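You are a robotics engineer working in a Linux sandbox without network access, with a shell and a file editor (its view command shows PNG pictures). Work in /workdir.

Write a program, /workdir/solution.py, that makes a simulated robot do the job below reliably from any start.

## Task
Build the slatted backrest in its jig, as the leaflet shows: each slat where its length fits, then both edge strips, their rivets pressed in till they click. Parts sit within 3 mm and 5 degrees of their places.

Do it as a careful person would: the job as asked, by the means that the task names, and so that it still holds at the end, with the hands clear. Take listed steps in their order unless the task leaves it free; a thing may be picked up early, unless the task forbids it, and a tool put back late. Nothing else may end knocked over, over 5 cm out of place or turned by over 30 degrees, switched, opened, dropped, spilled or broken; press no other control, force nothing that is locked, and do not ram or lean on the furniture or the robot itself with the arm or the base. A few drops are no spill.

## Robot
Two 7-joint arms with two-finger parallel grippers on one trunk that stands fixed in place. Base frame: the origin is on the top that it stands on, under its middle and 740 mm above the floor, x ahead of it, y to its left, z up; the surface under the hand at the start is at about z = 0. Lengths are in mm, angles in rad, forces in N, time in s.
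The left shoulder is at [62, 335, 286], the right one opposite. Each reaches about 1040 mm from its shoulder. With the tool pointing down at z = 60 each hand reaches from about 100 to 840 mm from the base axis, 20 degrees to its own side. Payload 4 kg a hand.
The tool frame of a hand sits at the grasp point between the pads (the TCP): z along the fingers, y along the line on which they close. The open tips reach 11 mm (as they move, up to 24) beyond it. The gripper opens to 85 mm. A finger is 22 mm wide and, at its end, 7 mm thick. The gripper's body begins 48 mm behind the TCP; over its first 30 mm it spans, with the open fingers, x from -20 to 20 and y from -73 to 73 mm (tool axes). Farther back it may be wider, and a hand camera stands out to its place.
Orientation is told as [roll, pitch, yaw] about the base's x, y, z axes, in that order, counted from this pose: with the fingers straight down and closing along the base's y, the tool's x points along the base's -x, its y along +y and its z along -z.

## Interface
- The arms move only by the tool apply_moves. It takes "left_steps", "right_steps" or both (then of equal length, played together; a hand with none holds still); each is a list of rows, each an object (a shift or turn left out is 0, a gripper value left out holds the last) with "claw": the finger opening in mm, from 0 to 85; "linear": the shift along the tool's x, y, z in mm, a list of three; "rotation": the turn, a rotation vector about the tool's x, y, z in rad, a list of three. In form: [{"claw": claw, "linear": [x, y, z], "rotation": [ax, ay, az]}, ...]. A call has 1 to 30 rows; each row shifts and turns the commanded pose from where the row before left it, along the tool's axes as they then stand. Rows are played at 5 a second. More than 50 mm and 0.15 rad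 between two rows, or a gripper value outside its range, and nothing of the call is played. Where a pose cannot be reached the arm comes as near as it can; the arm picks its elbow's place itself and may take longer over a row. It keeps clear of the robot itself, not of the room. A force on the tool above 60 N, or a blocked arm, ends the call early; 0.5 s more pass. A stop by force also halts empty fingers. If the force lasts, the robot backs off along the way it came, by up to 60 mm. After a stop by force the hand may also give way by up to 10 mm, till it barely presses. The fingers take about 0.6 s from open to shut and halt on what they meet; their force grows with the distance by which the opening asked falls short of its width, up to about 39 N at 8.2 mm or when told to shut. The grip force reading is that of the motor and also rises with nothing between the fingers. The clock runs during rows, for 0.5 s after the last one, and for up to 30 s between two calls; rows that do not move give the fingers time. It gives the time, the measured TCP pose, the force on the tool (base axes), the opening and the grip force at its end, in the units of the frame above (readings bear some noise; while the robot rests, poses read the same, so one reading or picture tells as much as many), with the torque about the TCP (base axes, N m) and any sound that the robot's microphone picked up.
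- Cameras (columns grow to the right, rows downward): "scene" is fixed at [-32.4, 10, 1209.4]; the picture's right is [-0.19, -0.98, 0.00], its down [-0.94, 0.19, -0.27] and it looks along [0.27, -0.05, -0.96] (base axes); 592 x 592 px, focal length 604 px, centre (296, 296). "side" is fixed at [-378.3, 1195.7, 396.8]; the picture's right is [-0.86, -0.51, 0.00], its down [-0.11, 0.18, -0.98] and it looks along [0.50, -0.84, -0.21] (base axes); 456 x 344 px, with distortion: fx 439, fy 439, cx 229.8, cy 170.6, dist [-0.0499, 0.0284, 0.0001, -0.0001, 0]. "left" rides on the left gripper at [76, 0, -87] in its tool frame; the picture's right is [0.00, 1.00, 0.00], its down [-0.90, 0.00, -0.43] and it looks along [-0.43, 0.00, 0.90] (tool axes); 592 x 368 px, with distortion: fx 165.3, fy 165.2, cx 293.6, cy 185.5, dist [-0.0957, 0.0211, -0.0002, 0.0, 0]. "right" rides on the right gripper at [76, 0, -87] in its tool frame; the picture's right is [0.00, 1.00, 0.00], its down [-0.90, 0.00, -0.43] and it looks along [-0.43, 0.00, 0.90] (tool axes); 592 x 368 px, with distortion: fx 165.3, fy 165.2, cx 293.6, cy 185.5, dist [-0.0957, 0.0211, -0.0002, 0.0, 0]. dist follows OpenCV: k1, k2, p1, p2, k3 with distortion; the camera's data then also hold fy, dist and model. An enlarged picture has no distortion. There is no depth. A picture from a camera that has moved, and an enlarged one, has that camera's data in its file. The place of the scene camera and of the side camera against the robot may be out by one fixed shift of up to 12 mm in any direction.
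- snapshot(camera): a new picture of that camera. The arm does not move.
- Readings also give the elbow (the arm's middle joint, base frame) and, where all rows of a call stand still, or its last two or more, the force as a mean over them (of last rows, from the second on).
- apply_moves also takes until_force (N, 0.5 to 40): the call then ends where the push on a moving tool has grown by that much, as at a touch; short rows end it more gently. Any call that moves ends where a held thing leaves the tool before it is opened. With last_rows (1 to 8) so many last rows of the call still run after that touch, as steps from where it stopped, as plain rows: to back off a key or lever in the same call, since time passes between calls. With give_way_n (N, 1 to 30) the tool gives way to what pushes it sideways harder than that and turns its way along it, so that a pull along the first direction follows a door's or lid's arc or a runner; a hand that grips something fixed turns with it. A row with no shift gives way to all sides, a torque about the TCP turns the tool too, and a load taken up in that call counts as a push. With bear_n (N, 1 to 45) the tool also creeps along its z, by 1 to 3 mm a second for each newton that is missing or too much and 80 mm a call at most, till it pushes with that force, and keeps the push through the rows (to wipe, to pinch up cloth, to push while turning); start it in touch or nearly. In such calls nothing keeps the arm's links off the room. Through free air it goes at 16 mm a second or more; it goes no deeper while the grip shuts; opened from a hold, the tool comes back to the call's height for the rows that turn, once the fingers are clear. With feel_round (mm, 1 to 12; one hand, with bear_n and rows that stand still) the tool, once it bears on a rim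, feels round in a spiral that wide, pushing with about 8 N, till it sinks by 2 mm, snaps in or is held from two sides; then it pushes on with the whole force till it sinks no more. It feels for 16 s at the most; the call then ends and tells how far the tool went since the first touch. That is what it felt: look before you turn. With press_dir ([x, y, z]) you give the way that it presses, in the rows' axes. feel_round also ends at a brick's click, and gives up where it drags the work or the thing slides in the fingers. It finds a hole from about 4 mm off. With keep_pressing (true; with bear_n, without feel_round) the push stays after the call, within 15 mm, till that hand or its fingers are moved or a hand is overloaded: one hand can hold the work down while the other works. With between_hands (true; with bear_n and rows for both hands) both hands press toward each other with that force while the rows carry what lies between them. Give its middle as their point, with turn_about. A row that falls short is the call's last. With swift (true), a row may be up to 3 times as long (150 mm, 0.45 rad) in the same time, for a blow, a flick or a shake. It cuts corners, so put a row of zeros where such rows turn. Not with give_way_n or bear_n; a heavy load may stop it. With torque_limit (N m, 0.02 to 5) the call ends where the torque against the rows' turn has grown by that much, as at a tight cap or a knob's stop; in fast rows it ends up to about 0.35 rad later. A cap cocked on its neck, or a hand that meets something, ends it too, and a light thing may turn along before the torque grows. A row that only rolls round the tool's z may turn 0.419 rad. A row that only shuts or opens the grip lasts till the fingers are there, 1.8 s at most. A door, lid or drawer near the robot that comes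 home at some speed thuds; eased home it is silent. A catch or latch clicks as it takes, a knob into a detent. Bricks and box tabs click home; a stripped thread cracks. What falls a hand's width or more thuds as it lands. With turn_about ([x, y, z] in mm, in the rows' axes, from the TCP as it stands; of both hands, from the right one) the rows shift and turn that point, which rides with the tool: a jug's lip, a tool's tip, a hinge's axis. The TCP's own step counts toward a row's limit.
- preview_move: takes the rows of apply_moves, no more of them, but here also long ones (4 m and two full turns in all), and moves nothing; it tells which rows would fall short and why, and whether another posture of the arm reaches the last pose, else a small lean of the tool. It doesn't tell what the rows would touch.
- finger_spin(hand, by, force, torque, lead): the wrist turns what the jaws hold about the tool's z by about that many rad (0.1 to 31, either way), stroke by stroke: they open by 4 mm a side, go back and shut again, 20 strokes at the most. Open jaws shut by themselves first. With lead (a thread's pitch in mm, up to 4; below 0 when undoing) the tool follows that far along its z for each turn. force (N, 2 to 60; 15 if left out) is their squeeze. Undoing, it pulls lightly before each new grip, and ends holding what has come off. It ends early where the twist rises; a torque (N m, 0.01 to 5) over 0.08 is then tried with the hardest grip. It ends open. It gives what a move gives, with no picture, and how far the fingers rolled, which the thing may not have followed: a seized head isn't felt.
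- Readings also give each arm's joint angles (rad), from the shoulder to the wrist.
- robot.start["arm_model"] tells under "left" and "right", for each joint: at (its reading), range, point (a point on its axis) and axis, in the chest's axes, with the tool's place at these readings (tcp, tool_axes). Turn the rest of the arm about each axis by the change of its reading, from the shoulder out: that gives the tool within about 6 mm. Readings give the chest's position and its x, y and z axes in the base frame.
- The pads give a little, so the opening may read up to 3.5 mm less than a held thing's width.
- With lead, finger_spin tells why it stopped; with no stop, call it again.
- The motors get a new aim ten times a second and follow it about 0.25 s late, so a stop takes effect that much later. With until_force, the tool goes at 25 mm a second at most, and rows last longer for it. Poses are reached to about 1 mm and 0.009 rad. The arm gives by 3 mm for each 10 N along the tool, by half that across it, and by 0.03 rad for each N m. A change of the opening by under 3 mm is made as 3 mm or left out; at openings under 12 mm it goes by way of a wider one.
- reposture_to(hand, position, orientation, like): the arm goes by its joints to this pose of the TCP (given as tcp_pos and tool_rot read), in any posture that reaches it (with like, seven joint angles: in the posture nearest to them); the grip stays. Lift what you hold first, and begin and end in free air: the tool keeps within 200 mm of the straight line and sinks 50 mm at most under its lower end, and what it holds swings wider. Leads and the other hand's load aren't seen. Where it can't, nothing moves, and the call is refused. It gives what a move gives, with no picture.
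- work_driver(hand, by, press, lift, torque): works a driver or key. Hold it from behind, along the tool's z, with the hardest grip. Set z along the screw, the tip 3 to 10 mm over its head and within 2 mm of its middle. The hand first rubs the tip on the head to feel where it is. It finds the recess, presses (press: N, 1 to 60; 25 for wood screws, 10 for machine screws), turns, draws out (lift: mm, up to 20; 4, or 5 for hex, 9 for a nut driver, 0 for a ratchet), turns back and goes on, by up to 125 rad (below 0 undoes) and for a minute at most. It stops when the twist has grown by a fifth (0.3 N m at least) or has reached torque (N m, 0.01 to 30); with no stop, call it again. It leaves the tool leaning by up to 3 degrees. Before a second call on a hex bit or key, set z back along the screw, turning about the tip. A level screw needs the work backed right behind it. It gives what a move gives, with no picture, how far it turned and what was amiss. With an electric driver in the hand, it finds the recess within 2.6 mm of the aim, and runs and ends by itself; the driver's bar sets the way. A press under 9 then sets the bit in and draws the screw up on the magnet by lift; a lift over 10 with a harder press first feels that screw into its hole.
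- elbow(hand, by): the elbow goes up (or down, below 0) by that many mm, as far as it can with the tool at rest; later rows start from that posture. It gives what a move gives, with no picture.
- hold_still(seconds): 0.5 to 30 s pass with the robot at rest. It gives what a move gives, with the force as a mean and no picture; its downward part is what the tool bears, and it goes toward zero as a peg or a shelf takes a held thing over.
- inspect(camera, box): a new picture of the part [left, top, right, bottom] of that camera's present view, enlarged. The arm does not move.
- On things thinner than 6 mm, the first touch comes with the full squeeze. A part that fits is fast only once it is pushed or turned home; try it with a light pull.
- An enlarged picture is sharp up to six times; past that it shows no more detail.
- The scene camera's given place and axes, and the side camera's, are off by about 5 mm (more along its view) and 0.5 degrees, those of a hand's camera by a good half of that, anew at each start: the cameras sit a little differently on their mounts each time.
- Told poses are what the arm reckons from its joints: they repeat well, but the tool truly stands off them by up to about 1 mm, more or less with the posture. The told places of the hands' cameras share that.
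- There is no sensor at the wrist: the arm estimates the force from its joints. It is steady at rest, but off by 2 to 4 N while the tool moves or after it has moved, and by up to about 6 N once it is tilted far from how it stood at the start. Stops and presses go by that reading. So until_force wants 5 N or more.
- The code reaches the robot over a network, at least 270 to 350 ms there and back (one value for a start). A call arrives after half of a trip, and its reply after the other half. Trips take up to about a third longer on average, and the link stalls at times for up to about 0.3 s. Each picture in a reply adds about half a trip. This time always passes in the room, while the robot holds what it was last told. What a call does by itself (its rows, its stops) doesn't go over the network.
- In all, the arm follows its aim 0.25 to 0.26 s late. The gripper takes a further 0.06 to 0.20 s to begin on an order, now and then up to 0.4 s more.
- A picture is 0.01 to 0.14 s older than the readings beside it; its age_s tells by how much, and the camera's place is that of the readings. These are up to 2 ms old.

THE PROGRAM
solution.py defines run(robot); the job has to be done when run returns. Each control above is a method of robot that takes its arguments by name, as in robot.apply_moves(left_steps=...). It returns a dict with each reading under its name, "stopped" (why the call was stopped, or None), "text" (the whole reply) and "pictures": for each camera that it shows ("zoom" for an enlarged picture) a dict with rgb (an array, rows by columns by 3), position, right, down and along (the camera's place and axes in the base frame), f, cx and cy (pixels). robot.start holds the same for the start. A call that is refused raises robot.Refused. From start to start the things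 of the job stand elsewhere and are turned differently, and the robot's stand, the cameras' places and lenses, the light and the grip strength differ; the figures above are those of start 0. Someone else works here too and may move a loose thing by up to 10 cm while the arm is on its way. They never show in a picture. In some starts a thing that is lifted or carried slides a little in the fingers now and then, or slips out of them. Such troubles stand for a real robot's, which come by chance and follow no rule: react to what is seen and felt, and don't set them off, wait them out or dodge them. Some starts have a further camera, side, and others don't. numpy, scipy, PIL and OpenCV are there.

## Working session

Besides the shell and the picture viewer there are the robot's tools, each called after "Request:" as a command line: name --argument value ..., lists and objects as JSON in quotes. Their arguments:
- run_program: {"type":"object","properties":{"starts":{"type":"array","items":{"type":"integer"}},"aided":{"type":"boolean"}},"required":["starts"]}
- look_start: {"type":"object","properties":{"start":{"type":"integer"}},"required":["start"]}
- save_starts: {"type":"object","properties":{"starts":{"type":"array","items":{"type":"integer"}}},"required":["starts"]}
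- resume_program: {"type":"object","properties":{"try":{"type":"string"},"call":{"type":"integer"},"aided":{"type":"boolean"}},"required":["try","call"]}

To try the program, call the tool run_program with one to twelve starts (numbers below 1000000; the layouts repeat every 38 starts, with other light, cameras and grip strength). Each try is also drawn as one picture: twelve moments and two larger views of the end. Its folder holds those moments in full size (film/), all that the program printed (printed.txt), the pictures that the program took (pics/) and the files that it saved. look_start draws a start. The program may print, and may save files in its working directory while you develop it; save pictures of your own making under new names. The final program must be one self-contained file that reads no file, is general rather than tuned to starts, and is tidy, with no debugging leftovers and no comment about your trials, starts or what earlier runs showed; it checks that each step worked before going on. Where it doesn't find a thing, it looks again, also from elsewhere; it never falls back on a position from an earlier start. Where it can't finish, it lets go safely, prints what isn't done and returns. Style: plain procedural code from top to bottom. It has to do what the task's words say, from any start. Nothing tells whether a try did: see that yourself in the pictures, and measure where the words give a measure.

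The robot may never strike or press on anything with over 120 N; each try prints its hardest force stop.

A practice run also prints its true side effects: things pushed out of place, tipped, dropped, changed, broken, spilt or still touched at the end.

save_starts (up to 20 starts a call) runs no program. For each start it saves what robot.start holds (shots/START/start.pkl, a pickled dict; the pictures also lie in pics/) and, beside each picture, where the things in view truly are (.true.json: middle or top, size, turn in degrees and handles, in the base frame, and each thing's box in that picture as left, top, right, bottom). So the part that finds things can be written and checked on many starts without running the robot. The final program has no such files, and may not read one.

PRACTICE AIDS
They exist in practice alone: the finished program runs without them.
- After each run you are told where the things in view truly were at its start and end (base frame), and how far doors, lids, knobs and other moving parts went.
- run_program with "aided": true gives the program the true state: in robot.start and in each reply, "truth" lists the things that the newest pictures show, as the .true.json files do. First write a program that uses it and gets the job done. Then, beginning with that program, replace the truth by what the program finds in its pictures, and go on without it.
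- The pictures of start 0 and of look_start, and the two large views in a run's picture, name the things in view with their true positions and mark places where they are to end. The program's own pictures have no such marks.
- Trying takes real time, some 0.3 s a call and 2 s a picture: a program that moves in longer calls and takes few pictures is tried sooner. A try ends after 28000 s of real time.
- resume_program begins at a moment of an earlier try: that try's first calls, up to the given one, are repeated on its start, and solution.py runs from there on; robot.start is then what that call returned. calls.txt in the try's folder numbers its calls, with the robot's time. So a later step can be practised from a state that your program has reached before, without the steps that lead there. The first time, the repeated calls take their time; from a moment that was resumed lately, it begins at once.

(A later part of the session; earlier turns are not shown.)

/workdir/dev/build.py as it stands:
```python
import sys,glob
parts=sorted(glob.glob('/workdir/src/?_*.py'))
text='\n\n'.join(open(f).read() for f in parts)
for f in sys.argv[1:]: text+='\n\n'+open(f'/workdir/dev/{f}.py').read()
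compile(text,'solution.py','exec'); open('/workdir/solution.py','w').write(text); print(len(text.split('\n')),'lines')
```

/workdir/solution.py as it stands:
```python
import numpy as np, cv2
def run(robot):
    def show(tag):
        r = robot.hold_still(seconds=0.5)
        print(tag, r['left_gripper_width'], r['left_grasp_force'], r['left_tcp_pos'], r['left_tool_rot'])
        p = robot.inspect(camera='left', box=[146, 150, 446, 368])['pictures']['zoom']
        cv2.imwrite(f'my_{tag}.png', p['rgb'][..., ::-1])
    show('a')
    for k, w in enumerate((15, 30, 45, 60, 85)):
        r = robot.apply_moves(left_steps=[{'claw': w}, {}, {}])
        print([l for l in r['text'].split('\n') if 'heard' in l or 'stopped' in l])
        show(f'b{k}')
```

```bash
cd /workdir; sed -n 545,578p runs/047_start123/log.txt | cut -c1-220; echo; sed -n 426,456p runs/047_start114/log.txt | cut -c1-220; python dev/resume.py 047_start123 785; python dev/build.py hooks _state
```

```text
== rivet 4 pic 232 call 772 t 1282.0
  plan left [array([525., 179., 145., 112.,   0., 180.]), array([525., 179., 120., 112.,   0., 180.])] 0.1
 look left pic 232 [ 524.5   179.2   120.4   112.51   -0.11 -179.89] [-0.31  0.62 -0.01  1.63  0.01  0.89 -2.28] cpu 0.2 t 1286.3
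 look left pic 233 [ 585.3   239.7   120.4   112.39    0.   -179.77] [-0.17  0.71  0.01  1.46 -0.01  0.98 -2.13] cpu 0.2 t 1288.5
examined rivet [491.96 245.05   7.9  -78.92  -2.99   0.79] 1.00/1.00 cpu 1.0
    fit rivet pics [234] [491.39 244.1    8.73 -79.02  -3.18   0.8 ] moved [ 0.87 -0.74  0.8  -0.1  -0.2   0.  ] 1.00/1.00
took rivet left cost 1.0/1.0 [491.86 245.59  26.69 -78.92   0.   180.  ] open 26 width 14.8 37.8 t 1308.7
  plan left [array([465., 330.,  76.,  90.,  20., 180.]), array([465., 330.,  66.,  90.,  20., 180.])] 0.1
   reply 1316.6 ['stopped (left hand): the held thing left the tool; the commanded pose is now the measured one']
!! travel Setback: the part slipped out of the fingers pic 235 t 1316.6
!! set_down Setback: the part slipped out of the fingers pic 235 t 1316.6
!!!! rivet 4 the part slipped out of the fingers pic 235 t 1316.6
== rivet 4 pic 235 call 785 t 1316.6
 look left pic 235 [ 396.8   263.4   312.7    22.38   -0.17 -179.89] [-0.23  0.09  0.04  1.74 -0.    1.3  -0.58] cpu 0.2 t 1319.6
 look left pic 236 [ 391.7   112.6   312.8    -0.09    0.23 -179.94] [-0.57  0.22 -0.01  1.59  0.    1.34 -0.58] cpu 0.2 t 1322.4
  part rivet [469.5  285.33   6.95 112.41   0.     0.  ] 0.5 0.0
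 look left pic 237 [ 412.5   238.2   109.3    44.9     0.   -179.89] [-0.27  0.43  0.02  2.06 -0.01  0.65 -1.02] cpu 0.2 t 1326.2
 look left pic 238 [ 396.2   176.6   109.7    22.72   -0.11 -179.89] [-0.43  0.43  0.    2.05  0.    0.66 -0.83] cpu 0.2 t 1328.5
examined rivet [468.31 290.69   5.7   20.25 -89.54 -20.25] 0.98/1.00 cpu 1.0
    fit rivet pics [239] [468.75 291.11   5.73  -2.29 -89.68   2.28] moved [ 0.04  0.42 -0.44 -0.17 -0.11  0.  ] 0.96/1.00
took rivet left cost 1.0/1.0 [468.37 290.69  24.25  90.11   0.   180.  ] open 26 width 14.8 38.0 t 1344.5
  plan left [array([ 479.,  296.,  130.,  -95.,    0., -180.]), array([ 495.,  300.,   62., -120.,  -54., -180.])] 0.7
!! travel Setback: the part turned in the fingers pic 240 t 1358.2
!! set_down Setback: the part turned in the fingers pic 240 t 1358.2
!!!! rivet 4 the part turned in the fingers pic 240 t 1358.2
   refused reposture_to it found no way there; nothing moved
  plan left [array([480., 310., 130.,  -3.,   0., 180.]), array([555., 240.,  61.,  60., -57., 180.])] 0.4
set down left cost 10.9/11.7 [555.   240.    23.02  60.   -57.3  180.  ] open 0 [ 562.89  253.78   13.14 -119.52  -32.63   89.8 ] cpu 4.4 t 1387.0
== rivet 4 pic 240 call 810 t 1387.0
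  plan left [array([540., 214.,  72.,  60., -57., 180.]), array([560., 173., 120.,  90.,   0., 180.])] 0.1
 look left pic 240 [560.1  173.   119.6   90.1   -0.17 179.89] [-0.29  0.69 -0.02  1.5   0.02  0.95 -1.89] cpu 0.2 t 1392.5
 look left pic 241 [ 620.5   233.4   119.3    89.99   -0.11 -179.89] [-0.16  0.78 -0.01  1.31  0.01  1.05 -1.75] cpu 0.2 t 1394.7
!! examine Setback: the part does not lie where it was seen pic 242 t 1394.7
!!!! rivet 4 the part does not lie where it was seen pic 242 t 1394.7

== rivet 3 pic 168 call 570 t 1110.3
  plan left [array([300., 443., 340.,  25.,   0., 180.]), array([395., 364., 109., -23.,   0., 180.])] 0.2
 look left pic 168 [395.   363.7  109.   -22.49  -0.11 180.  ] [ 0.11  0.38 -0.    2.15 -0.    0.61  0.5 ] cpu 0.3 t 1116.6
 look left pic 169 [ 334.5   303.8   109.2   -22.49   -0.17 -179.89] [-0.07  0.28 -0.02  2.33  0.01  0.52  0.29] cpu 0.2 t 1119.0
examined rivet [465.72 328.13   8.3   88.08  17.12   1.65] 1.00/1.00 cpu 1.2
  plan right [array([189.,  70.,  90.,  94.,   0., 180.]), array([465., 314.,  64.,  88., -45., 180.])] 0.1
    fit rivet pics [170] [463.2  327.33   7.85  88.18  17.65   1.68] moved [-0.71  2.48 -0.76  0.08  0.54  0.  ] 1.00/1.00
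took rivet right cost 0.9/1.1 [465.26 314.15  25.18  88.08 -44.88 180.  ] open 26 width 14.4 38.5 t 1145.5
   reply 1150.5 ['stopped (right hand): the held thing left the tool; the commanded pose is now the measured one']
!! travel Setback: the part slipped out of the fingers pic 171 t 1150.5
!!!! rivet 3 the part slipped out of the fingers pic 171 t 1150.5
== rivet 3 pic 171 call 589 t 1150.5
 look left pic 171 [400.8  314.1  312.8  -22.72   0.29 180.  ] [-0.01  0.09 -0.04  1.74  0.01  1.31  0.35] cpu 0.4 t 1157.7
 look left pic 172 [ 522.    413.2   312.7     0.09    0.23 -179.89] [ 0.17  0.39  0.01  1.35 -0.    1.41  0.18] cpu 0.2 t 1160.5
  part rivet [471.84 282.52   6.95 157.63   0.     0.  ] 0.5 0.0
  part rivet [523.41 357.16   6.95  64.36   0.     0.  ] 0.5 0.0
 look left pic 173 [411.6  339.1  109.4  -44.9    0.   179.77] [ 0.04  0.41 -0.01  2.1  -0.    0.64  0.82] cpu 0.2 t 1164.7
 look left pic 174 [472.7  399.6  109.4  -44.78   0.   179.6 ] [ 0.18  0.52 -0.    1.89 -0.01  0.74  0.96] cpu 0.2 t 1167.0
examined rivet [467.53 284.37   5.7  -22.44 -89.66  22.44] 0.98/1.00 cpu 1.0
    fit rivet pics [175] [ 467.88  284.33    6.29  111.58  -89.66 -111.58] moved [ 0.6  -0.04 -0.35  0.45 -0.44 -0.  ] 1.00/1.00
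took rivet left cost 1.4/1.4 [467.53 284.37  25.98 -22.44   0.   180.  ] open 26 width 14.8 38.4 t 1184.4
  plan left [array([ 477.,  283.,  130.,   84.,    0., -180.]), array([495., 240.,  62.,  90., -54., 180.])] 0.5
!! travel Setback: the part turned in the fingers pic 176 t 1194.0
!! set_down Setback: the part turned in the fingers pic 176 t 1194.0
!!!! rivet 3 the part turned in the fingers pic 176 t 1194.0
  plan left [array([ 495.,  270.,  106., -120.,  -57.,  180.]), array([ 495.,  270.,   61., -120.,  -57.,  180.])] 0.4
!! travel Setback: the part slipped out of the fingers pic 176 t 1213.3
!! set_down Setback: the part slipped out of the fingers pic 176 t 1213.3
== rivet 3 pic 176 call 611 t 1213.3
 look left pic 176 [ 539.5   309.1   313.5  -135.19    0.   -179.77] [-0.04  0.41  0.    1.31 -0.    1.41  2.32] cpu 0.2 t 1216.5
 look left pic 177 [ 540.    128.6   313.1  -135.08    0.    179.83] [-0.38  0.52 -0.04  1.14  0.02  1.48  1.95] cpu 0.2 t 1219.3
resume at call 785
8138 bytes; placed ['slat 1', 'slat 2', 'slat 3', 'slat 4', 'slat 5', 'slat 6', 'slat 7', 'strip 1', 'strip 2', 'rivet 1', 'rivet 2', 'rivet 3']
2240 lines
```

Request:
resume_program --try "047_start123" --call 785

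```text
start 123: the program ran to its end; ended at 1611 s after 146 calls; force stops 0; side effects: none; picture: runs/049_start123/film.png
truly, at the start (base frame, mm): back slat middle [173.0, 197.0, 14.0], turned 2.0 degrees; back slat middle [372.0, 262.0, 14.0], turned 5.0 degrees; back slat middle [408.0, 327.0, 14.0], turned 3.0 degrees; back slat middle [363.0, 372.0, 14.0], turned 0.0 degrees; back slat middle [356.0, -290.0, 14.0], turned 0.0 degrees; back slat middle [402.0, -337.0, 14.0], turned 0.0 degrees; back slat middle [398.0, -386.0, 14.0], turned -3.0 degrees; edge strip middle [395.0, 421.0, 4.0], turned -89.0 degrees; edge strip middle [338.0, -475.0, 4.0], turned -90.0 degrees; push rivet middle [319.0, -527.0, 8.0], turned -107.0 degrees; push rivet middle [351.0, -268.0, 8.0], turned -107.0 degrees; push rivet middle [282.0, -204.0, 10.0], turned -92.0 degrees; push rivet middle [516.0, -248.0, 8.0], turned -100.0 degrees; backrest frame middle [361.0, -15.0, 19.0], turned -90.0 degrees; leaflet middle [664.0, -81.0, 133.0], turned -91.0 degrees
truly, at the end (base frame, mm): back slat middle [362.0, -15.0, 30.0], turned 90.0 degrees; back slat middle [278.0, -15.0, 30.0], turned 90.0 degrees; back slat middle [418.0, -15.0, 30.0], turned 90.0 degrees; back slat middle [334.0, -16.0, 30.0], turned 90.0 degrees; back slat middle [446.0, -16.0, 30.0], turned 90.0 degrees; back slat middle [306.0, -15.0, 30.0], turned -90.0 degrees; back slat middle [390.0, -15.0, 30.0], turned -90.0 degrees; edge strip middle [362.0, 110.0, 28.0], turned -100.0 degrees; edge strip middle [361.0, -140.0, 28.0], turned -80.0 degrees; push rivet middle [251.0, -159.0, 28.0], turned -5.0 degrees; push rivet middle [251.0, 129.0, 28.0], turned 90.0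 degrees; push rivet middle [473.0, 91.0, 28.0], turned -85.0 degrees; push rivet middle [473.0, -121.0, 28.0], turned 68.0 degrees; arm pad middle [326.0, 520.0, 14.0], turned -90.0 degrees; cross screwdriver middle [500.0, 628.0, 101.0], turned -90.0 degrees; pad plate middle [356.0, 605.0, 6.0], turned -90.0 degrees
The backrest is built.
events rivet 4: turned in the fingers clicks 4 550 s real 23 cpu
```

```bash
cd /workdir; grep -v '^    fit\|^   touch\|^   frame' runs/049_start123/log.txt | cut -c1-200 | head -70
```

```text
== rivet 4 pic 235 call 786 t 1318.0
 look left pic 235 [ 397.8   263.4   313.4    22.32   -0.11 -179.89] [-0.23  0.1   0.04  1.74 -0.    1.31 -0.58] cpu 0.2 t 1320.8
 look left pic 236 [391.9  111.8  312.9    0.02   0.11 180.  ] [-0.57  0.22 -0.01  1.59  0.    1.34 -0.58] cpu 0.2 t 1323.6
  part rivet [469.14 285.24   6.95 112.36   0.     0.  ] 0.5 0.0
 look left pic 237 [ 412.    238.    109.7    45.01    0.17 -179.89] [-0.26  0.43  0.02  2.06 -0.02  0.66 -1.02] cpu 0.2 t 1327.3
 look left pic 238 [ 396.3   176.7   110.3    22.21   -0.   -179.83] [-0.43  0.43  0.    2.05  0.    0.67 -0.82] cpu 0.2 t 1329.6
examined rivet [468.33 290.81   5.7   10.8  -89.5  -10.8 ] 0.96/1.00 cpu 0.9
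took rivet left cost 1.0/1.0 [468.38 290.84  24.25 123.3   -0.   180.  ] open 26 width 14.8 38.3 t 1349.3
  plan left [array([478., 371., 130., -84.,   0., 180.]), array([ 495.,  300.,   62., -120.,  -54., -180.])] 0.6
!! travel Setback: the part turned in the fingers pic 240 t 1364.1
!! set_down Setback: the part turned in the fingers pic 240 t 1364.1
!!!! rivet 4 the part turned in the fingers pic 240 t 1364.1
set down left cost 3.2/3.2 [465.   330.    24.96  90.     0.   180.  ] open 0 [465.1  329.67   8.65  90.1   17.3    0.  ] cpu 2.0 t 1382.6
== rivet 4 pic 240 call 812 t 1382.6
 look left pic 240 [424.3  318.   313.6   44.9   -0.11 179.89] [-0.02  0.14 -0.01  1.68  0.    1.31 -0.81] cpu 0.2 t 1386.1
 look left pic 241 [321.8  429.1  312.7   67.53   0.   179.94] [ 0.35 -0.06  0.02  1.9   0.    1.3  -0.81] cpu 0.2 t 1388.8
  part rivet [450.52 312.28   6.95 109.59   0.     0.  ] 0.5 0.0
 look left pic 242 [419.1  248.1  109.4   67.53  -0.11 180.  ] [-0.23  0.43  0.01  2.05 -0.01  0.66 -1.4 ] cpu 0.2 t 1392.5
 look left pic 243 [358.6  309.6  110.2   67.59   0.   179.83] [-0.08  0.32  0.02  2.26 -0.01  0.56 -1.23] cpu 0.2 t 1394.7
examined rivet [ 449.6   317.85    5.7   106.79  -89.56 -106.79] 0.98/1.00 cpu 0.9
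took rivet left cost 1.4/1.4 [449.61 317.85  25.76 129.29   0.   180.  ] open 26 width 14.8 37.3 t 1408.3
  plan left [array([480., 319., 130., 130.,   0., 180.]), array([555., 240.,  61.,  60., -57., 180.])] 0.2
set down left cost 10.7/11.5 [555.   240.    22.99  60.   -57.3  180.  ] open 0 [ 563.84  254.52   11.97 -119.8   -33.11   50.49] cpu 3.8 t 1426.3
== rivet 4 pic 245 call 833 t 1426.3
  plan left [array([ 540.,  215.,   87.,   60.,  -57., -180.]), array([561., 174., 119.,  90.,   0., 180.])] 0.1
 look left pic 245 [560.8  174.1  118.7   90.1   -0.17 179.94] [-0.3   0.69  0.    1.5   0.    0.95 -1.88] cpu 0.2 t 1431.8
 look left pic 246 [ 621.8   234.5   118.4    89.99    0.11 -179.89] [-0.15  0.79 -0.02  1.3   0.02  1.05 -1.75] cpu 0.2 t 1434.1
examined rivet [ 556.17  247.66    7.89 -111.45   -2.94   -0.05] 1.00/1.00 cpu 1.0
took rivet left cost 1.0/1.0 [ 556.37  248.17   26.69 -111.45    0.    180.  ] open 26 width 14.8 37.8 t 1454.7
  plan left [array([615., 300.,  76., -60.,  20., 180.]), array([615., 300.,  66., -60.,  20., 180.])] 0.1
set down left cost 4.1/4.1 [615.   300.    27.2  -60.    20.05 180.  ] open 0 [611.92 305.11   8.65 -60.3   17.06  -0.22] cpu 3.4 t 1470.3
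== rivet 4 pic 248 call 851 t 1470.3
 look left pic 248 [ 561.3   353.    109.5   -44.9    -0.11 -179.83] [ 0.04  0.66  0.    1.6  -0.    0.88  0.83] cpu 0.2 t 1472.8
 look left pic 249 [ 561.3   267.7   109.3   -45.01    0.   -179.83] [-0.12  0.67  0.    1.59  0.    0.89  0.66] cpu 0.2 t 1475.2
examined rivet [611.15 304.78   8.31 -61.47  17.78   1.81] 0.98/1.00 cpu 1.0
took rivet left cost 1.0/1.2 [604.99 316.12  25.91 -61.47 -36.22 180.  ] open 26 width 14.4 38.1 t 1491.0
  plan left [array([ 431.,  132.,  130., -118.,    0., -180.]), array([ 244.,  118.,   78., -118.,   36., -180.])] 0.3
   reply 1510.5 ["stopped in row 6 (left hand): the force on the tool changed by as much as was asked; the commanded pose now lies on the row's line, as far along as the tool got"]
== press rivet 1 pic 255 call 882 t 1519.5
  plan left [array([ 473., -120.,  154.,    0.,    0.,  180.]), array([ 473., -120.,   74.,    0.,    0.,  180.])] 0.1
   reply 1540.8 ['heard: snap']
pressed rivet 1 left cost 0.0/0.0 [ 472.77 -120.36   64.93    0.      0.    180.  ] open 0 t 1542.6
== press rivet 2 pic 255 call 894 t 1542.6
   reply 1551.1 ["stopped in row 14 (left hand): the force on the tool changed by as much as was asked; the commanded pose now lies on the row's line, as far along as the tool got"]
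   reply 1558.4 ['heard: snap']
pressed rivet 2 left cost 0.0/0.0 [ 250.84 -158.58   64.93    0.      0.    180.  ] open 0 t 1560.3
== press rivet 3 pic 255 call 905 t 1560.3
   reply 1569.5 ["stopped in row 14 (left hand): the force on the tool changed by as much as was asked; the commanded pose now lies on the row's line, as far along as the tool got"]
   reply 1574.4 ['heard: snap']
pressed rivet 3 left cost 0.0/0.0 [472.36  91.84  64.93   0.     0.   180.  ] open 0 t 1576.0
== press rivet 4 pic 255 call 914 t 1576.0
  plan right [array([ 400., -330.,  340.,   -0.,    0.,  180.]), array([250., 129.,  74.,   0.,   0., 180.])] 0.1
   reply 1593.7 ["stopped in row 14 (right hand): the force on the tool changed by as much as was asked; the commanded pose now lies on the row's line, as far along as the tool got"]
   reply 1602.2 ['heard: snap']
pressed rivet 4 right cost 0.0/0.0 [250.29 129.21  64.93   0.     0.   180.  ] open 0 t 1604.0
```

View /workdir/runs/049_start123/film.png

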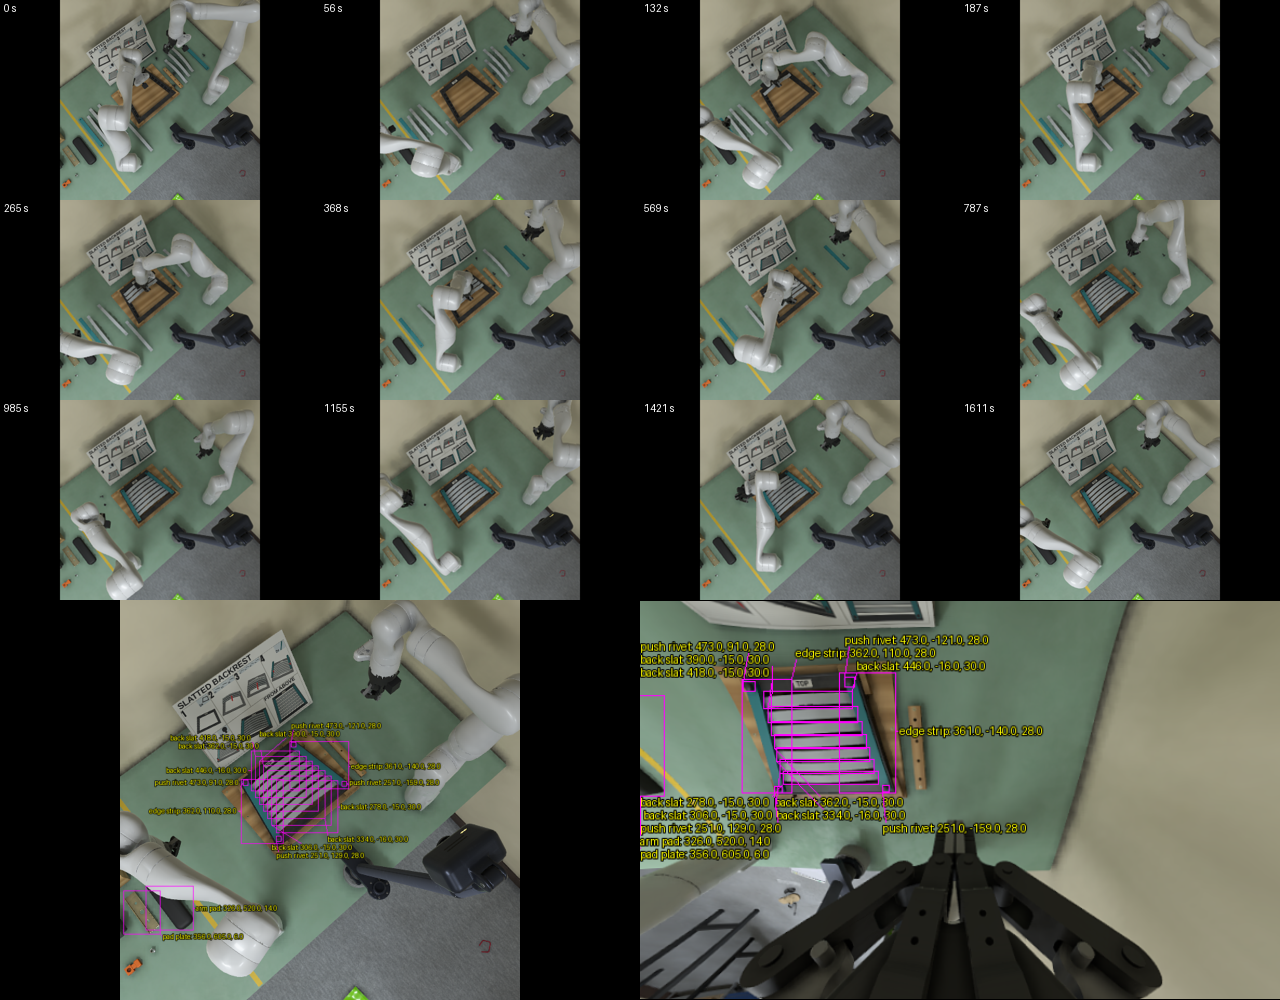

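```bash
cd /workdir; python dev/build.py; python dev/unused.py; python dev/build.py hooks
```

```text
2100 lines
unused global run
121
2220 lines
```

Request:
run_program --starts '[163,166,167,169,170,171,172,173,174,175,176,178]'

```text
start 163: the program ran to its end; ended at 1275 s after 739 calls; force stops 0; side effects: none; picture: runs/050_start163/film.png
truly, at the start (base frame, mm): back slat middle [338.0, 224.0, 14.0], turned -3.0 degrees; back slat middle [347.0, 267.0, 14.0], turned 0.0 degrees; back slat middle [395.0, 321.0, 14.0], turned -6.0 degrees; back slat middle [323.0, 380.0, 14.0], turned 1.0 degrees; back slat middle [356.0, -290.0, 14.0], turned 0.0 degrees; back slat middle [367.0, -331.0, 14.0], turned 1.0 degrees; back slat middle [339.0, -380.0, 14.0], turned -3.0 degrees; edge strip middle [262.0, 429.0, 4.0], turned -87.0 degrees; edge strip middle [294.0, -520.0, 4.0], turned 106.0 degrees; push rivet middle [161.0, -433.0, 8.0], turned -82.0 degrees; push rivet middle [165.0, -122.0, 8.0], turned 140.0 degrees; push rivet middle [182.0, -314.0, 8.0], turned 169.0 degrees; push rivet middle [485.0, -243.0, 8.0], turned -90.0 degrees; leaflet middle [657.0, -103.0, 133.0], turned -86.0 degrees; backrest frame middle [361.0, -15.0, 19.0], turned -90.0 degrees
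truly, at the end (base frame, mm): back slat middle [361.0, -14.0, 30.0], turned -90.0 degrees; back slat middle [277.0, -14.0, 30.0], turned -90.0 degrees; back slat middle [417.0, -14.0, 30.0], turned -90.0 degrees; back slat middle [333.0, -14.0, 30.0], turned 90.0 degrees; back slat middle [445.0, -14.0, 30.0], turned -90.0 degrees; back slat middle [305.0, -15.0, 30.0], turned 90.0 degrees; back slat middle [389.0, -14.0, 30.0], turned -90.0 degrees; edge strip middle [361.0, 111.0, 28.0], turned -100.0 degrees; edge strip middle [361.0, -139.0, 28.0], turned 100.0 degrees; push rivet middle [250.0, -158.0, 28.0], turned 178.0 degrees; push rivet middle [472.0, 92.0, 28.0], turned -69.0 degrees; push rivet middle [250.0, 129.0, 28.0], turned -159.0 degrees; push rivet middle [472.0, -120.0, 28.0], turned 95.0 degrees; arm pad middle [326.0, 520.0, 14.0], turned -90.0 degrees; cross screwdriver middle [500.0, 628.0, 101.0], turned -90.0 degrees; pad plate middle [356.0, 605.0, 6.0], turned -90.0 degrees
The backrest is built.
events rivet 4: slipped clicks 4 2100 s real 66 cpu

start 166: the program ran to its end; ended at 1201 s after 684 calls; force stops 0; side effects: none; picture: runs/050_start166/film.png
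truly, at the start (base frame, mm): back slat middle [246.0, 206.0, 14.0], turned 12.0 degrees; back slat middle [461.0, 271.0, 14.0], turned 0.0 degrees; back slat middle [356.0, 310.0, 14.0], turned 0.0 degrees; back slat middle [369.0, 353.0, 14.0], turned 3.0 degrees; back slat middle [362.0, -290.0, 14.0], turned 0.0 degrees; back slat middle [340.0, -341.0, 14.0], turned -6.0 degrees; back slat middle [356.0, -390.0, 14.0], turned 0.0 degrees; edge strip middle [243.0, 408.0, 4.0], turned -94.0 degrees; edge strip middle [336.0, -433.0, 4.0], turned -91.0 degrees; push rivet middle [401.0, -204.0, 10.0], turned -126.0 degrees; push rivet middle [203.0, -159.0, 10.0], turned -165.0 degrees; push rivet middle [398.0, -489.0, 8.0], turned 43.0 degrees; push rivet middle [128.0, -72.0, 8.0], turned -142.0 degrees; leaflet middle [642.0, -50.0, 133.0], turned -85.0 degrees; backrest frame middle [361.0, -15.0, 19.0], turned -90.0 degrees
truly, at the end (base frame, mm): back slat middle [362.0, -14.0, 30.0], turned 90.0 degrees; back slat middle [277.0, -15.0, 30.0], turned -90.0 degrees; back slat middle [418.0, -15.0, 30.0], turned -90.0 degrees; back slat middle [334.0, -15.0, 30.0], turned 90.0 degrees; back slat middle [446.0, -15.0, 30.0], turned 90.0 degrees; back slat middle [306.0, -15.0, 30.0], turned -90.0 degrees; back slat middle [390.0, -15.0, 30.0], turned 90.0 degrees; edge strip middle [361.0, 110.0, 28.0], turned -100.0 degrees; edge strip middle [362.0, -140.0, 28.0], turned -80.0 degrees; push rivet middle [473.0, -121.0, 28.0], turned 84.0 degrees; push rivet middle [251.0, -159.0, 28.0], turned 111.0 degrees; push rivet middle [251.0, 129.0, 28.0], turned -109.0 degrees; push rivet middle [473.0, 91.0, 28.0], turned -88.0 degrees; arm pad middle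 [326.0, 520.0, 14.0], turned -90.0 degrees; cross screwdriver middle [500.0, 628.0, 101.0], turned -90.0 degrees; pad plate middle [356.0, 605.0, 6.0], turned -90.0 degrees
The backrest is built.
events slat 5: does not lie where it was seen; rivet 1: the rivet does not sit in the f; rivet 4: does not lie where it was seen; rivet 4: does not lie where it was seen clicks 4 1706 s real 88 cpu

start 167: the program ran to its end; ended at 998 s after 596 calls; force stops 0; side effects: none; picture: runs/050_start167/film.png
truly, at the start (base frame, mm): back slat middle [323.0, 107.0, 14.0], turned -2.0 degrees; back slat middle [266.0, 161.0, 14.0], turned -5.0 degrees; back slat middle [288.0, 222.0, 14.0], turned -4.0 degrees; back slat middle [398.0, 291.0, 14.0], turned 1.0 degrees; back slat middle [360.0, -391.0, 14.0], turned 1.0 degrees; back slat middle [356.0, -440.0, 14.0], turned 0.0 degrees; back slat middle [257.0, -603.0, 14.0], turned 16.0 degrees; edge strip middle [450.0, 341.0, 4.0], turned -86.0 degrees; edge strip middle [208.0, -495.0, 4.0], turned 84.0 degrees; push rivet middle [513.0, -345.0, 8.0], turned -19.0 degrees; push rivet middle [181.0, -405.0, 8.0], turned -153.0 degrees; push rivet middle [490.0, -500.0, 8.0], turned -54.0 degrees; push rivet middle [437.0, -494.0, 8.0], turned 29.0 degrees; backrest frame middle [361.0, -115.0, 19.0], turned -90.0 degrees; leaflet middle [642.0, -137.0, 133.0], turned -91.0 degrees
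truly, at the end (base frame, mm): back slat middle [362.0, -115.0, 30.0], turned 90.0 degrees; back slat middle [278.0, -115.0, 30.0], turned -90.0 degrees; back slat middle [418.0, -116.0, 30.0], turned -90.0 degrees; back slat middle [334.0, -116.0, 30.0], turned -90.0 degrees; back slat middle [446.0, -116.0, 30.0], turned 90.0 degrees; back slat middle [306.0, -116.0, 30.0], turned 90.0 degrees; back slat middle [390.0, -116.0, 30.0], turned 90.0 degrees; edge strip middle [361.0, 9.0, 28.0], turned -100.0 degrees; edge strip middle [362.0, -241.0, 28.0], turned 100.0 degrees; push rivet middle [473.0, -222.0, 28.0], turned 85.0 degrees; push rivet middle [251.0, -260.0, 28.0], turned 64.0 degrees; push rivet middle [473.0, -10.0, 28.0], turned 66.0 degrees; push rivet middle [251.0, 28.0, 28.0], turned 148.0 degrees; arm pad middle [326.0, 420.0, 14.0], turned -90.0 degrees; cross screwdriver middle [500.0, 527.0, 101.0], turned -90.0 degrees; electric cross screwdriver middle [500.0, 612.0, 159.0], turned -90.0 degrees
The backrest is built.
events  clicks 4 1435 s real 60 cpu

start 169: the program ran to its end; ended at 1299 s after 714 calls; force stops 0; side effects: none; picture: runs/050_start169/film.png
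truly, at the start (base frame, mm): back slat middle [353.0, 196.0, 14.0], turned 0.0 degrees; back slat middle [316.0, 259.0, 14.0], turned 1.0 degrees; back slat middle [338.0, 300.0, 14.0], turned -1.0 degrees; back slat middle [339.0, 353.0, 14.0], turned 1.0 degrees; back slat middle [358.0, -291.0, 14.0], turned 0.0 degrees; back slat middle [337.0, -336.0, 14.0], turned 3.0 degrees; back slat middle [402.0, -398.0, 14.0], turned 0.0 degrees; edge strip middle [396.0, 425.0, 4.0], turned -85.0 degrees; edge strip middle [350.0, -483.0, 4.0], turned -104.0 degrees; push rivet middle [511.0, -268.0, 8.0], turned -94.0 degrees; push rivet middle [161.0, -69.0, 8.0], turned -178.0 degrees; push rivet middle [206.0, -155.0, 10.0], turned 168.0 degrees; push rivet middle [207.0, -14.0, 11.0], turned -172.0 degrees; leaflet middle [634.0, -21.0, 133.0], turned -90.0 degrees; backrest frame middle [361.0, -15.0, 19.0], turned -90.0 degrees
truly, at the end (base frame, mm): back slat middle [362.0, -16.0, 30.0], turned 90.0 degrees; back slat middle [278.0, -16.0, 30.0], turned 90.0 degrees; back slat middle [418.0, -16.0, 30.0], turned -90.0 degrees; back slat middle [334.0, -16.0, 30.0], turned 90.0 degrees; back slat middle [446.0, -16.0, 30.0], turned 90.0 degrees; back slat middle [306.0, -16.0, 30.0], turned 90.0 degrees; back slat middle [390.0, -16.0, 30.0], turned 90.0 degrees; edge strip middle [362.0, 109.0, 28.0], turned -100.0 degrees; edge strip middle [362.0, -141.0, 28.0], turned -80.0 degrees; push rivet middle [473.0, -122.0, 28.0], turned 44.0 degrees; push rivet middle [251.0, 128.0, 28.0], turned -126.0 degrees; push rivet middle [251.0, -159.0, 28.0], turned 108.0 degrees; push rivet middle [473.0, 90.0, 28.0], turned -86.0 degrees; arm pad middle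 [326.0, 520.0, 14.0], turned -90.0 degrees; cross screwdriver middle [500.0, 627.0, 101.0], turned -90.0 degrees; pad plate middle [356.0, 605.0, 6.0], turned -90.0 degrees
The backrest is built.
events slat 5: slipped; strip 2: slipped; rivet 1: does not lie where it was seen; rivet 4: does not lie where it was seen; rivet 4: does not lie where it was seen; rivet 4: does not lie where it was seen; rivet 4: does not lie where it was seen clicks 4 1818 s real 93 cpu

start 170: the program ran to its end; ended at 1148 s after 669 calls; force stops 0; side effects: none; picture: runs/050_start170/film.png
truly, at the start (base frame, mm): back slat middle [299.0, 214.0, 14.0], turned 3.0 degrees; back slat middle [356.0, 260.0, 14.0], turned 0.0 degrees; back slat middle [268.0, 423.0, 14.0], turned 179.0 degrees; back slat middle [312.0, 375.0, 14.0], turned 4.0 degrees; back slat middle [359.0, -288.0, 14.0], turned -5.0 degrees; back slat middle [392.0, -337.0, 14.0], turned -1.0 degrees; back slat middle [284.0, -381.0, 14.0], turned -178.0 degrees; edge strip middle [387.0, 316.0, 4.0], turned -89.0 degrees; edge strip middle [379.0, -493.0, 4.0], turned 69.0 degrees; push rivet middle [182.0, 6.0, 8.0], turned 156.0 degrees; push rivet middle [155.0, -82.0, 8.0], turned 98.0 degrees; push rivet middle [187.0, -147.0, 8.0], turned 174.0 degrees; push rivet middle [217.0, -228.0, 6.0], turned 107.0 degrees; leaflet middle [654.0, 66.0, 133.0], turned -85.0 degrees; backrest frame middle [361.0, -15.0, 19.0], turned -90.0 degrees
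truly, at the end (base frame, mm): back slat middle [362.0, -15.0, 30.0], turned 90.0 degrees; back slat middle [278.0, -15.0, 30.0], turned -90.0 degrees; back slat middle [418.0, -16.0, 30.0], turned 90.0 degrees; back slat middle [334.0, -15.0, 30.0], turned 90.0 degrees; back slat middle [446.0, -15.0, 30.0], turned -90.0 degrees; back slat middle [306.0, -15.0, 30.0], turned -90.0 degrees; back slat middle [390.0, -15.0, 30.0], turned -90.0 degrees; edge strip middle [362.0, 110.0, 28.0], turned -100.0 degrees; edge strip middle [362.0, -140.0, 28.0], turned 100.0 degrees; push rivet middle [251.0, -159.0, 28.0], turned 154.0 degrees; push rivet middle [251.0, 129.0, 28.0], turned 170.0 degrees; push rivet middle [473.0, 91.0, 28.0], turned -69.0 degrees; push rivet middle [473.0, -122.0, 28.0], turned 56.0 degrees; arm pad middle [326.0, 520.0, 14.0], turned -90.0 degrees; cross screwdriver middle [500.0, 627.0, 101.0], turned -90.0 degrees; pad plate middle [356.0, 605.0, 6.0], turned -90.0 degrees
The backrest is built.
events strip 1: does not lie in its seat clicks 4 1731 s real 75 cpu

start 171: the program ran to its end; ended at 1156 s after 662 calls; force stops 0; side effects: none; picture: runs/050_start171/film.png
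truly, at the start (base frame, mm): back slat middle [379.0, 214.0, 14.0], turned 0.0 degrees; back slat middle [234.0, 258.0, 14.0], turned 1.0 degrees; back slat middle [416.0, 332.0, 14.0], turned -1.0 degrees; back slat middle [306.0, 382.0, 14.0], turned -1.0 degrees; back slat middle [356.0, -290.0, 14.0], turned 0.0 degrees; back slat middle [342.0, -337.0, 14.0], turned 3.0 degrees; back slat middle [359.0, -391.0, 14.0], turned 0.0 degrees; edge strip middle [404.0, 429.0, 4.0], turned 93.0 degrees; edge strip middle [341.0, -440.0, 4.0], turned -90.0 degrees; push rivet middle [487.0, -230.0, 8.0], turned -11.0 degrees; push rivet middle [441.0, -231.0, 8.0], turned 15.0 degrees; push rivet middle [343.0, -505.0, 8.0], turned -175.0 degrees; push rivet middle [187.0, -236.0, 8.0], turned -158.0 degrees; leaflet middle [628.0, -128.0, 133.0], turned -95.0 degrees; backrest frame middle [361.0, -15.0, 19.0], turned -90.0 degrees
truly, at the end (base frame, mm): back slat middle [362.0, -15.0, 30.0], turned -90.0 degrees; back slat middle [278.0, -14.0, 30.0], turned 90.0 degrees; back slat middle [418.0, -15.0, 30.0], turned -90.0 degrees; back slat middle [334.0, -15.0, 30.0], turned -90.0 degrees; back slat middle [446.0, -15.0, 30.0], turned 90.0 degrees; back slat middle [306.0, -15.0, 30.0], turned 90.0 degrees; back slat middle [390.0, -15.0, 30.0], turned 90.0 degrees; edge strip middle [362.0, 110.0, 28.0], turned 80.0 degrees; edge strip middle [362.0, -140.0, 28.0], turned -80.0 degrees; push rivet middle [251.0, -159.0, 28.0], turned 106.0 degrees; push rivet middle [473.0, -121.0, 28.0], turned 65.0 degrees; push rivet middle [251.0, 129.0, 28.0], turned -115.0 degrees; push rivet middle [473.0, 91.0, 28.0], turned 5.0 degrees; arm pad middle [326.0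, 520.0, 14.0], turned -90.0 degrees; cross screwdriver middle [500.0, 627.0, 101.0], turned -90.0 degrees; pad plate middle [356.0, 605.0, 6.0], turned -90.0 degrees
The backrest is built.
events  clicks 4 1630 s real 67 cpu

start 172: the program ran to its end; ended at 1295 s after 731 calls; force stops 0; side effects: none; picture: runs/050_start172/film.png
truly, at the start (base frame, mm): back slat middle [251.0, 220.0, 14.0], turned 3.0 degrees; back slat middle [298.0, 269.0, 14.0], turned 0.0 degrees; back slat middle [367.0, 308.0, 14.0], turned 0.0 degrees; back slat middle [436.0, 349.0, 14.0], turned 0.0 degrees; back slat middle [356.0, -290.0, 14.0], turned 0.0 degrees; back slat middle [278.0, -337.0, 14.0], turned -5.0 degrees; back slat middle [356.0, -390.0, 14.0], turned 0.0 degrees; edge strip middle [317.0, 443.0, 4.0], turned -96.0 degrees; edge strip middle [335.0, -490.0, 4.0], turned -116.0 degrees; push rivet middle [166.0, -83.0, 8.0], turned 179.0 degrees; push rivet middle [495.0, -268.0, 8.0], turned 17.0 degrees; push rivet middle [144.0, -265.0, 8.0], turned -142.0 degrees; push rivet middle [169.0, -209.0, 8.0], turned -71.0 degrees; leaflet middle [634.0, 110.0, 133.0], turned -88.0 degrees; backrest frame middle [361.0, -15.0, 19.0], turned -90.0 degrees
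truly, at the end (base frame, mm): back slat middle [361.0, -16.0, 30.0], turned 90.0 degrees; back slat middle [277.0, -15.0, 30.0], turned 90.0 degrees; back slat middle [417.0, -16.0, 30.0], turned -90.0 degrees; back slat middle [333.0, -15.0, 30.0], turned -90.0 degrees; back slat middle [445.0, -15.0, 30.0], turned 90.0 degrees; back slat middle [305.0, -15.0, 30.0], turned 90.0 degrees; back slat middle [389.0, -16.0, 30.0], turned 90.0 degrees; edge strip middle [361.0, 109.0, 28.0], turned 80.0 degrees; edge strip middle [360.0, -141.0, 28.0], turned -81.0 degrees; push rivet middle [250.0, 129.0, 28.0], turned -170.0 degrees; push rivet middle [472.0, -122.0, 28.0], turned 87.0 degrees; push rivet middle [250.0, -159.0, 28.0], turned 129.0 degrees; push rivet middle [472.0, 90.0, 28.0], turned -49.0 degrees; arm pad middle [326.0, 520.0, 14.0], turned -90.0 degrees; cross screwdriver middle [500.0, 627.0, 101.0], turned -90.0 degrees; pad plate middle [356.0, 605.0, 6.0], turned -90.0 degrees
The backrest is built.
events slat 6: slipped; strip 2: does not lie in its seat; rivet 2: does not lie where it was seen; rivet 2: does not lie where it was seen; rivet 4: does not lie where it was seen clicks 4 1782 s real 89 cpu

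start 173: the program ran to its end; ended at 1254 s after 692 calls; force stops 1, the hardest at 68 N; side effects: none; picture: runs/050_start173/film.png
truly, at the start (base frame, mm): back slat middle [246.0, 153.0, 14.0], turned 1.0 degrees; back slat middle [298.0, 214.0, 14.0], turned 0.0 degrees; back slat middle [265.0, 252.0, 14.0], turned 0.0 degrees; back slat middle [310.0, 315.0, 14.0], turned -5.0 degrees; back slat middle [295.0, -333.0, 14.0], turned -1.0 degrees; back slat middle [257.0, -385.0, 14.0], turned 0.0 degrees; back slat middle [306.0, -456.0, 14.0], turned 2.0 degrees; edge strip middle [238.0, 378.0, 4.0], turned -85.0 degrees; edge strip middle [272.0, -579.0, 4.0], turned 121.0 degrees; push rivet middle [108.0, -197.0, 8.0], turned -53.0 degrees; push rivet middle [29.0, -176.0, 8.0], turned -86.0 degrees; push rivet middle [381.0, -268.0, 8.0], turned -38.0 degrees; push rivet middle [141.0, -267.0, 8.0], turned -98.0 degrees; leaflet middle [603.0, -138.0, 133.0], turned -91.0 degrees; backrest frame middle [311.0, -65.0, 19.0], turned -90.0 degrees
truly, at the end (base frame, mm): back slat middle [312.0, -65.0, 30.0], turned 90.0 degrees; back slat middle [228.0, -66.0, 30.0], turned 90.0 degrees; back slat middle [368.0, -66.0, 30.0], turned 90.0 degrees; back slat middle [284.0, -65.0, 30.0], turned -90.0 degrees; back slat middle [396.0, -65.0, 30.0], turned -90.0 degrees; back slat middle [256.0, -65.0, 30.0], turned 90.0 degrees; back slat middle [340.0, -66.0, 30.0], turned 90.0 degrees; edge strip middle [312.0, 60.0, 28.0], turned -100.0 degrees; edge strip middle [311.0, -191.0, 28.0], turned 100.0 degrees; push rivet middle [200.0, -209.0, 28.0], turned 128.0 degrees; push rivet middle [201.0, 79.0, 28.0],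 turned -11.0 degrees; push rivet middle [423.0, -172.0, 28.0], turned -72.0 degrees; push rivet middle [423.0, 41.0, 28.0], turned 132.0 degrees; cross screwdriver middle [450.0, 577.0, 101.0], turned -90.0 degrees; arm pad middle [276.0, 470.0, 14.0], turned -90.0 degrees; electric cross screwdriver middle [450.0, 662.0, 159.0], turned -90.0 degrees
The backrest is built.
events rivet 2: the arm was stopped on its way clicks 4 1825 s real 96 cpu

start 174: the program ran to its end; ended at 1149 s after 663 calls; force stops 0; side effects: none; picture: runs/050_start174/film.png
truly, at the start (base frame, mm): back slat middle [303.0, 214.0, 14.0], turned -6.0 degrees; back slat middle [277.0, 268.0, 14.0], turned 0.0 degrees; back slat middle [405.0, 317.0, 14.0], turned 1.0 degrees; back slat middle [389.0, 367.0, 14.0], turned 3.0 degrees; back slat middle [356.0, -290.0, 14.0], turned 0.0 degrees; back slat middle [427.0, -327.0, 14.0], turned -1.0 degrees; back slat middle [350.0, -405.0, 14.0], turned -1.0 degrees; edge strip middle [254.0, 439.0, 4.0], turned -93.0 degrees; edge strip middle [376.0, -486.0, 4.0], turned 80.0 degrees; push rivet middle [156.0, 34.0, 8.0], turned -103.0 degrees; push rivet middle [86.0, -73.0, 8.0], turned 132.0 degrees; push rivet middle [335.0, -215.0, 8.0], turned -110.0 degrees; push rivet middle [445.0, -206.0, 10.0], turned -104.0 degrees; backrest frame middle [361.0, -15.0, 19.0], turned -90.0 degrees; leaflet middle [658.0, -34.0, 133.0], turned -90.0 degrees
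truly, at the end (base frame, mm): back slat middle [362.0, -15.0, 30.0], turned -90.0 degrees; back slat middle [277.0, -15.0, 30.0], turned -90.0 degrees; back slat middle [418.0, -16.0, 30.0], turned 90.0 degrees; back slat middle [334.0, -16.0, 30.0], turned 90.0 degrees; back slat middle [446.0, -16.0, 30.0], turned 90.0 degrees; back slat middle [306.0, -15.0, 30.0], turned -90.0 degrees; back slat middle [390.0, -15.0, 30.0], turned -90.0 degrees; edge strip middle [362.0, 109.0, 28.0], turned -100.0 degrees; edge strip middle [362.0, -141.0, 28.0], turned 100.0 degrees; push rivet middle [251.0, -159.0, 28.0], turned 177.0 degrees; push rivet middle [473.0, 91.0, 28.0], turned -56.0 degrees; push rivet middle [251.0, 128.0, 28.0], turned 134.0 degrees; push rivet middle [473.0, -122.0, 28.0], turned 149.0 degrees; arm pad middle [326.0, 520.0, 14.0], turned -90.0 degrees; cross screwdriver middle [500.0, 627.0, 101.0], turned -90.0 degrees; pad plate middle [356.0, 605.0, 6.0], turned -90.0 degrees
truly, parts that move: way bar (green end pushed in: it drives in; red: o slides from -5 (shut) to 5 (open) mm: 5 at the start, 5 to 5 on the way, 5 at the end
The backrest is built.
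events strip 2: does not lie in its seat; rivet 1: slipped; rivet 1: the rivet does not stand in its clicks 4 1584 s real 73 cpu

start 175: the program ran to its end; ended at 1156 s after 631 calls; force stops 0; side effects: none; picture: runs/050_start175/film.png
truly, at the start (base frame, mm): back slat middle [285.0, 214.0, 14.0], turned 4.0 degrees; back slat middle [409.0, 270.0, 14.0], turned 1.0 degrees; back slat middle [301.0, 329.0, 14.0], turned 7.0 degrees; back slat middle [382.0, 398.0, 14.0], turned 5.0 degrees; back slat middle [356.0, -290.0, 14.0], turned 0.0 degrees; back slat middle [281.0, -331.0, 14.0], turned -2.0 degrees; back slat middle [260.0, -391.0, 14.0], turned -178.0 degrees; edge strip middle [307.0, 453.0, 4.0], turned -92.0 degrees; edge strip middle [341.0, -435.0, 4.0], turned -89.0 degrees; push rivet middle [316.0, -217.0, 8.0], turned -87.0 degrees; push rivet middle [210.0, -519.0, 8.0], turned -24.0 degrees; push rivet middle [181.0, -250.0, 8.0], turned -53.0 degrees; push rivet middle [160.0, -178.0, 8.0], turned -105.0 degrees; backrest frame middle [361.0, -15.0, 19.0], turned -90.0 degrees; leaflet middle [641.0, 13.0, 133.0], turned -85.0 degrees
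truly, at the end (base frame, mm): back slat middle [362.0, -16.0, 30.0], turned 90.0 degrees; back slat middle [278.0, -15.0, 30.0], turned -90.0 degrees; back slat middle [418.0, -15.0, 30.0], turned 90.0 degrees; back slat middle [334.0, -15.0, 30.0], turned 90.0 degrees; back slat middle [446.0, -16.0, 30.0], turned 90.0 degrees; back slat middle [306.0, -15.0, 30.0], turned 90.0 degrees; back slat middle [390.0, -15.0, 30.0], turned -90.0 degrees; edge strip middle [362.0, 110.0, 28.0], turned 80.0 degrees; edge strip middle [361.0, -140.0, 28.0], turned -80.0 degrees; push rivet middle [472.0, -122.0, 28.0], turned -51.0 degrees; push rivet middle [251.0, 129.0, 28.0], turned -111.0 degrees; push rivet middle [250.0, -159.0, 28.0], turned 177.0 degrees; push rivet middle [473.0, 90.0, 28.0], turned -76.0 degrees; arm pad middle [326.0, 520.0, 14.0], turned -90.0 degrees; cross screwdriver middle [500.0, 627.0, 101.0], turned -90.0 degrees; pad plate middle [356.0, 605.0, 6.0], turned -90.0 degrees
The backrest is built.
events slat 7: does not lie in its seat clicks 4 1660 s real 81 cpu

start 176: the program ran to its end; ended at 1202 s after 673 calls; force stops 0; side effects: none; picture: runs/050_start176/film.png
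truly, at the start (base frame, mm): back slat middle [394.0, 205.0, 14.0], turned -6.0 degrees; back slat middle [356.0, 260.0, 14.0], turned 0.0 degrees; back slat middle [356.0, 310.0, 14.0], turned 0.0 degrees; back slat middle [321.0, 348.0, 14.0], turned 0.0 degrees; back slat middle [377.0, -291.0, 14.0], turned 0.0 degrees; back slat middle [354.0, -328.0, 14.0], turned 0.0 degrees; back slat middle [344.0, -368.0, 14.0], turned -2.0 degrees; edge strip middle [234.0, 424.0, 4.0], turned -81.0 degrees; edge strip middle [360.0, -435.0, 4.0], turned -89.0 degrees; push rivet middle [443.0, -230.0, 6.0], turned -45.0 degrees; push rivet middle [166.0, -77.0, 8.0], turned -120.0 degrees; push rivet middle [484.0, -486.0, 8.0], turned -148.0 degrees; push rivet middle [154.0, -177.0, 8.0], turned -104.0 degrees; leaflet middle [651.0, -16.0, 133.0], turned -94.0 degrees; backrest frame middle [361.0, -15.0, 19.0], turned -90.0 degrees
truly, at the end (base frame, mm): back slat middle [362.0, -15.0, 30.0], turned -90.0 degrees; back slat middle [278.0, -14.0, 30.0], turned -90.0 degrees; back slat middle [418.0, -15.0, 30.0], turned 90.0 degrees; back slat middle [334.0, -15.0, 30.0], turned -90.0 degrees; back slat middle [446.0, -15.0, 30.0], turned 90.0 degrees; back slat middle [306.0, -15.0, 30.0], turned 90.0 degrees; back slat middle [390.0, -15.0, 30.0], turned -90.0 degrees; edge strip middle [362.0, 111.0, 28.0], turned -100.0 degrees; edge strip middle [362.0, -140.0, 28.0], turned -80.0 degrees; push rivet middle [473.0, -121.0, 28.0], turned 54.0 degrees; push rivet middle [250.0, -159.0, 28.0], turned 145.0 degrees; push rivet middle [251.0, 129.0, 28.0], turned -107.0 degrees; push rivet middle [473.0, 91.0, 28.0], turned -52.0 degrees; arm pad middle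 [326.0, 520.0, 14.0], turned -90.0 degrees; cross screwdriver middle [500.0, 627.0, 101.0], turned -90.0 degrees; pad plate middle [356.0, 605.0, 6.0], turned -90.0 degrees
The backrest is built.
events rivet 2: does not lie where it was seen clicks 4 1697 s real 73 cpu

start 178: the program ran to its end; ended at 1117 s after 613 calls; force stops 0; side effects: none; picture: runs/050_start178/film.png
truly, at the start (base frame, mm): back slat middle [332.0, 205.0, 14.0], turned 2.0 degrees; back slat middle [327.0, 262.0, 14.0], turned 3.0 degrees; back slat middle [405.0, 326.0, 14.0], turned 0.0 degrees; back slat middle [420.0, 369.0, 14.0], turned 2.0 degrees; back slat middle [351.0, -290.0, 14.0], turned 0.0 degrees; back slat middle [355.0, -339.0, 14.0], turned 0.0 degrees; back slat middle [363.0, -389.0, 14.0], turned -2.0 degrees; edge strip middle [216.0, 442.0, 4.0], turned 96.0 degrees; edge strip middle [223.0, -445.0, 4.0], turned 96.0 degrees; push rivet middle [435.0, -245.0, 8.0], turned -150.0 degrees; push rivet middle [143.0, -187.0, 8.0], turned -179.0 degrees; push rivet middle [183.0, -16.0, 8.0], turned 134.0 degrees; push rivet middle [341.0, -221.0, 8.0], turned -124.0 degrees; backrest frame middle [361.0, -15.0, 19.0], turned -90.0 degrees; leaflet middle [656.0, -67.0, 133.0], turned -88.0 degrees
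truly, at the end (base frame, mm): back slat middle [362.0, -15.0, 30.0], turned 90.0 degrees; back slat middle [277.0, -14.0, 30.0], turned 90.0 degrees; back slat middle [417.0, -15.0, 30.0], turned -90.0 degrees; back slat middle [334.0, -14.0, 30.0], turned 90.0 degrees; back slat middle [446.0, -15.0, 30.0], turned 90.0 degrees; back slat middle [306.0, -14.0, 30.0], turned -90.0 degrees; back slat middle [390.0, -14.0, 30.0], turned -90.0 degrees; edge strip middle [361.0, 110.0, 28.0], turned 80.0 degrees; edge strip middle [361.0, -139.0, 28.0], turned 100.0 degrees; push rivet middle [472.0, -121.0, 28.0], turned 131.0 degrees; push rivet middle [473.0, 91.0, 28.0], turned 41.0 degrees; push rivet middle [251.0, 129.0, 28.0], turned 169.0 degrees; push rivet middle [250.0, -158.0, 28.0], turned 57.0 degrees; arm pad middle [326.0, 520.0, 14.0], turned -90.0 degrees; cross screwdriver middle [500.0, 628.0, 101.0], turned -90.0 degrees; pad plate middle [356.0, 605.0, 6.0], turned -90.0 degrees
truly, parts that move: way bar (green end pushed in: it drives in; red: o slides from -5 (shut) to 5 (open) mm: 5 at the start, 5 to 5 on the way, 5 at the end
The backrest is built.
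events strip 1: does not lie in its seat clicks 4 1514 s real 72 cpu
```

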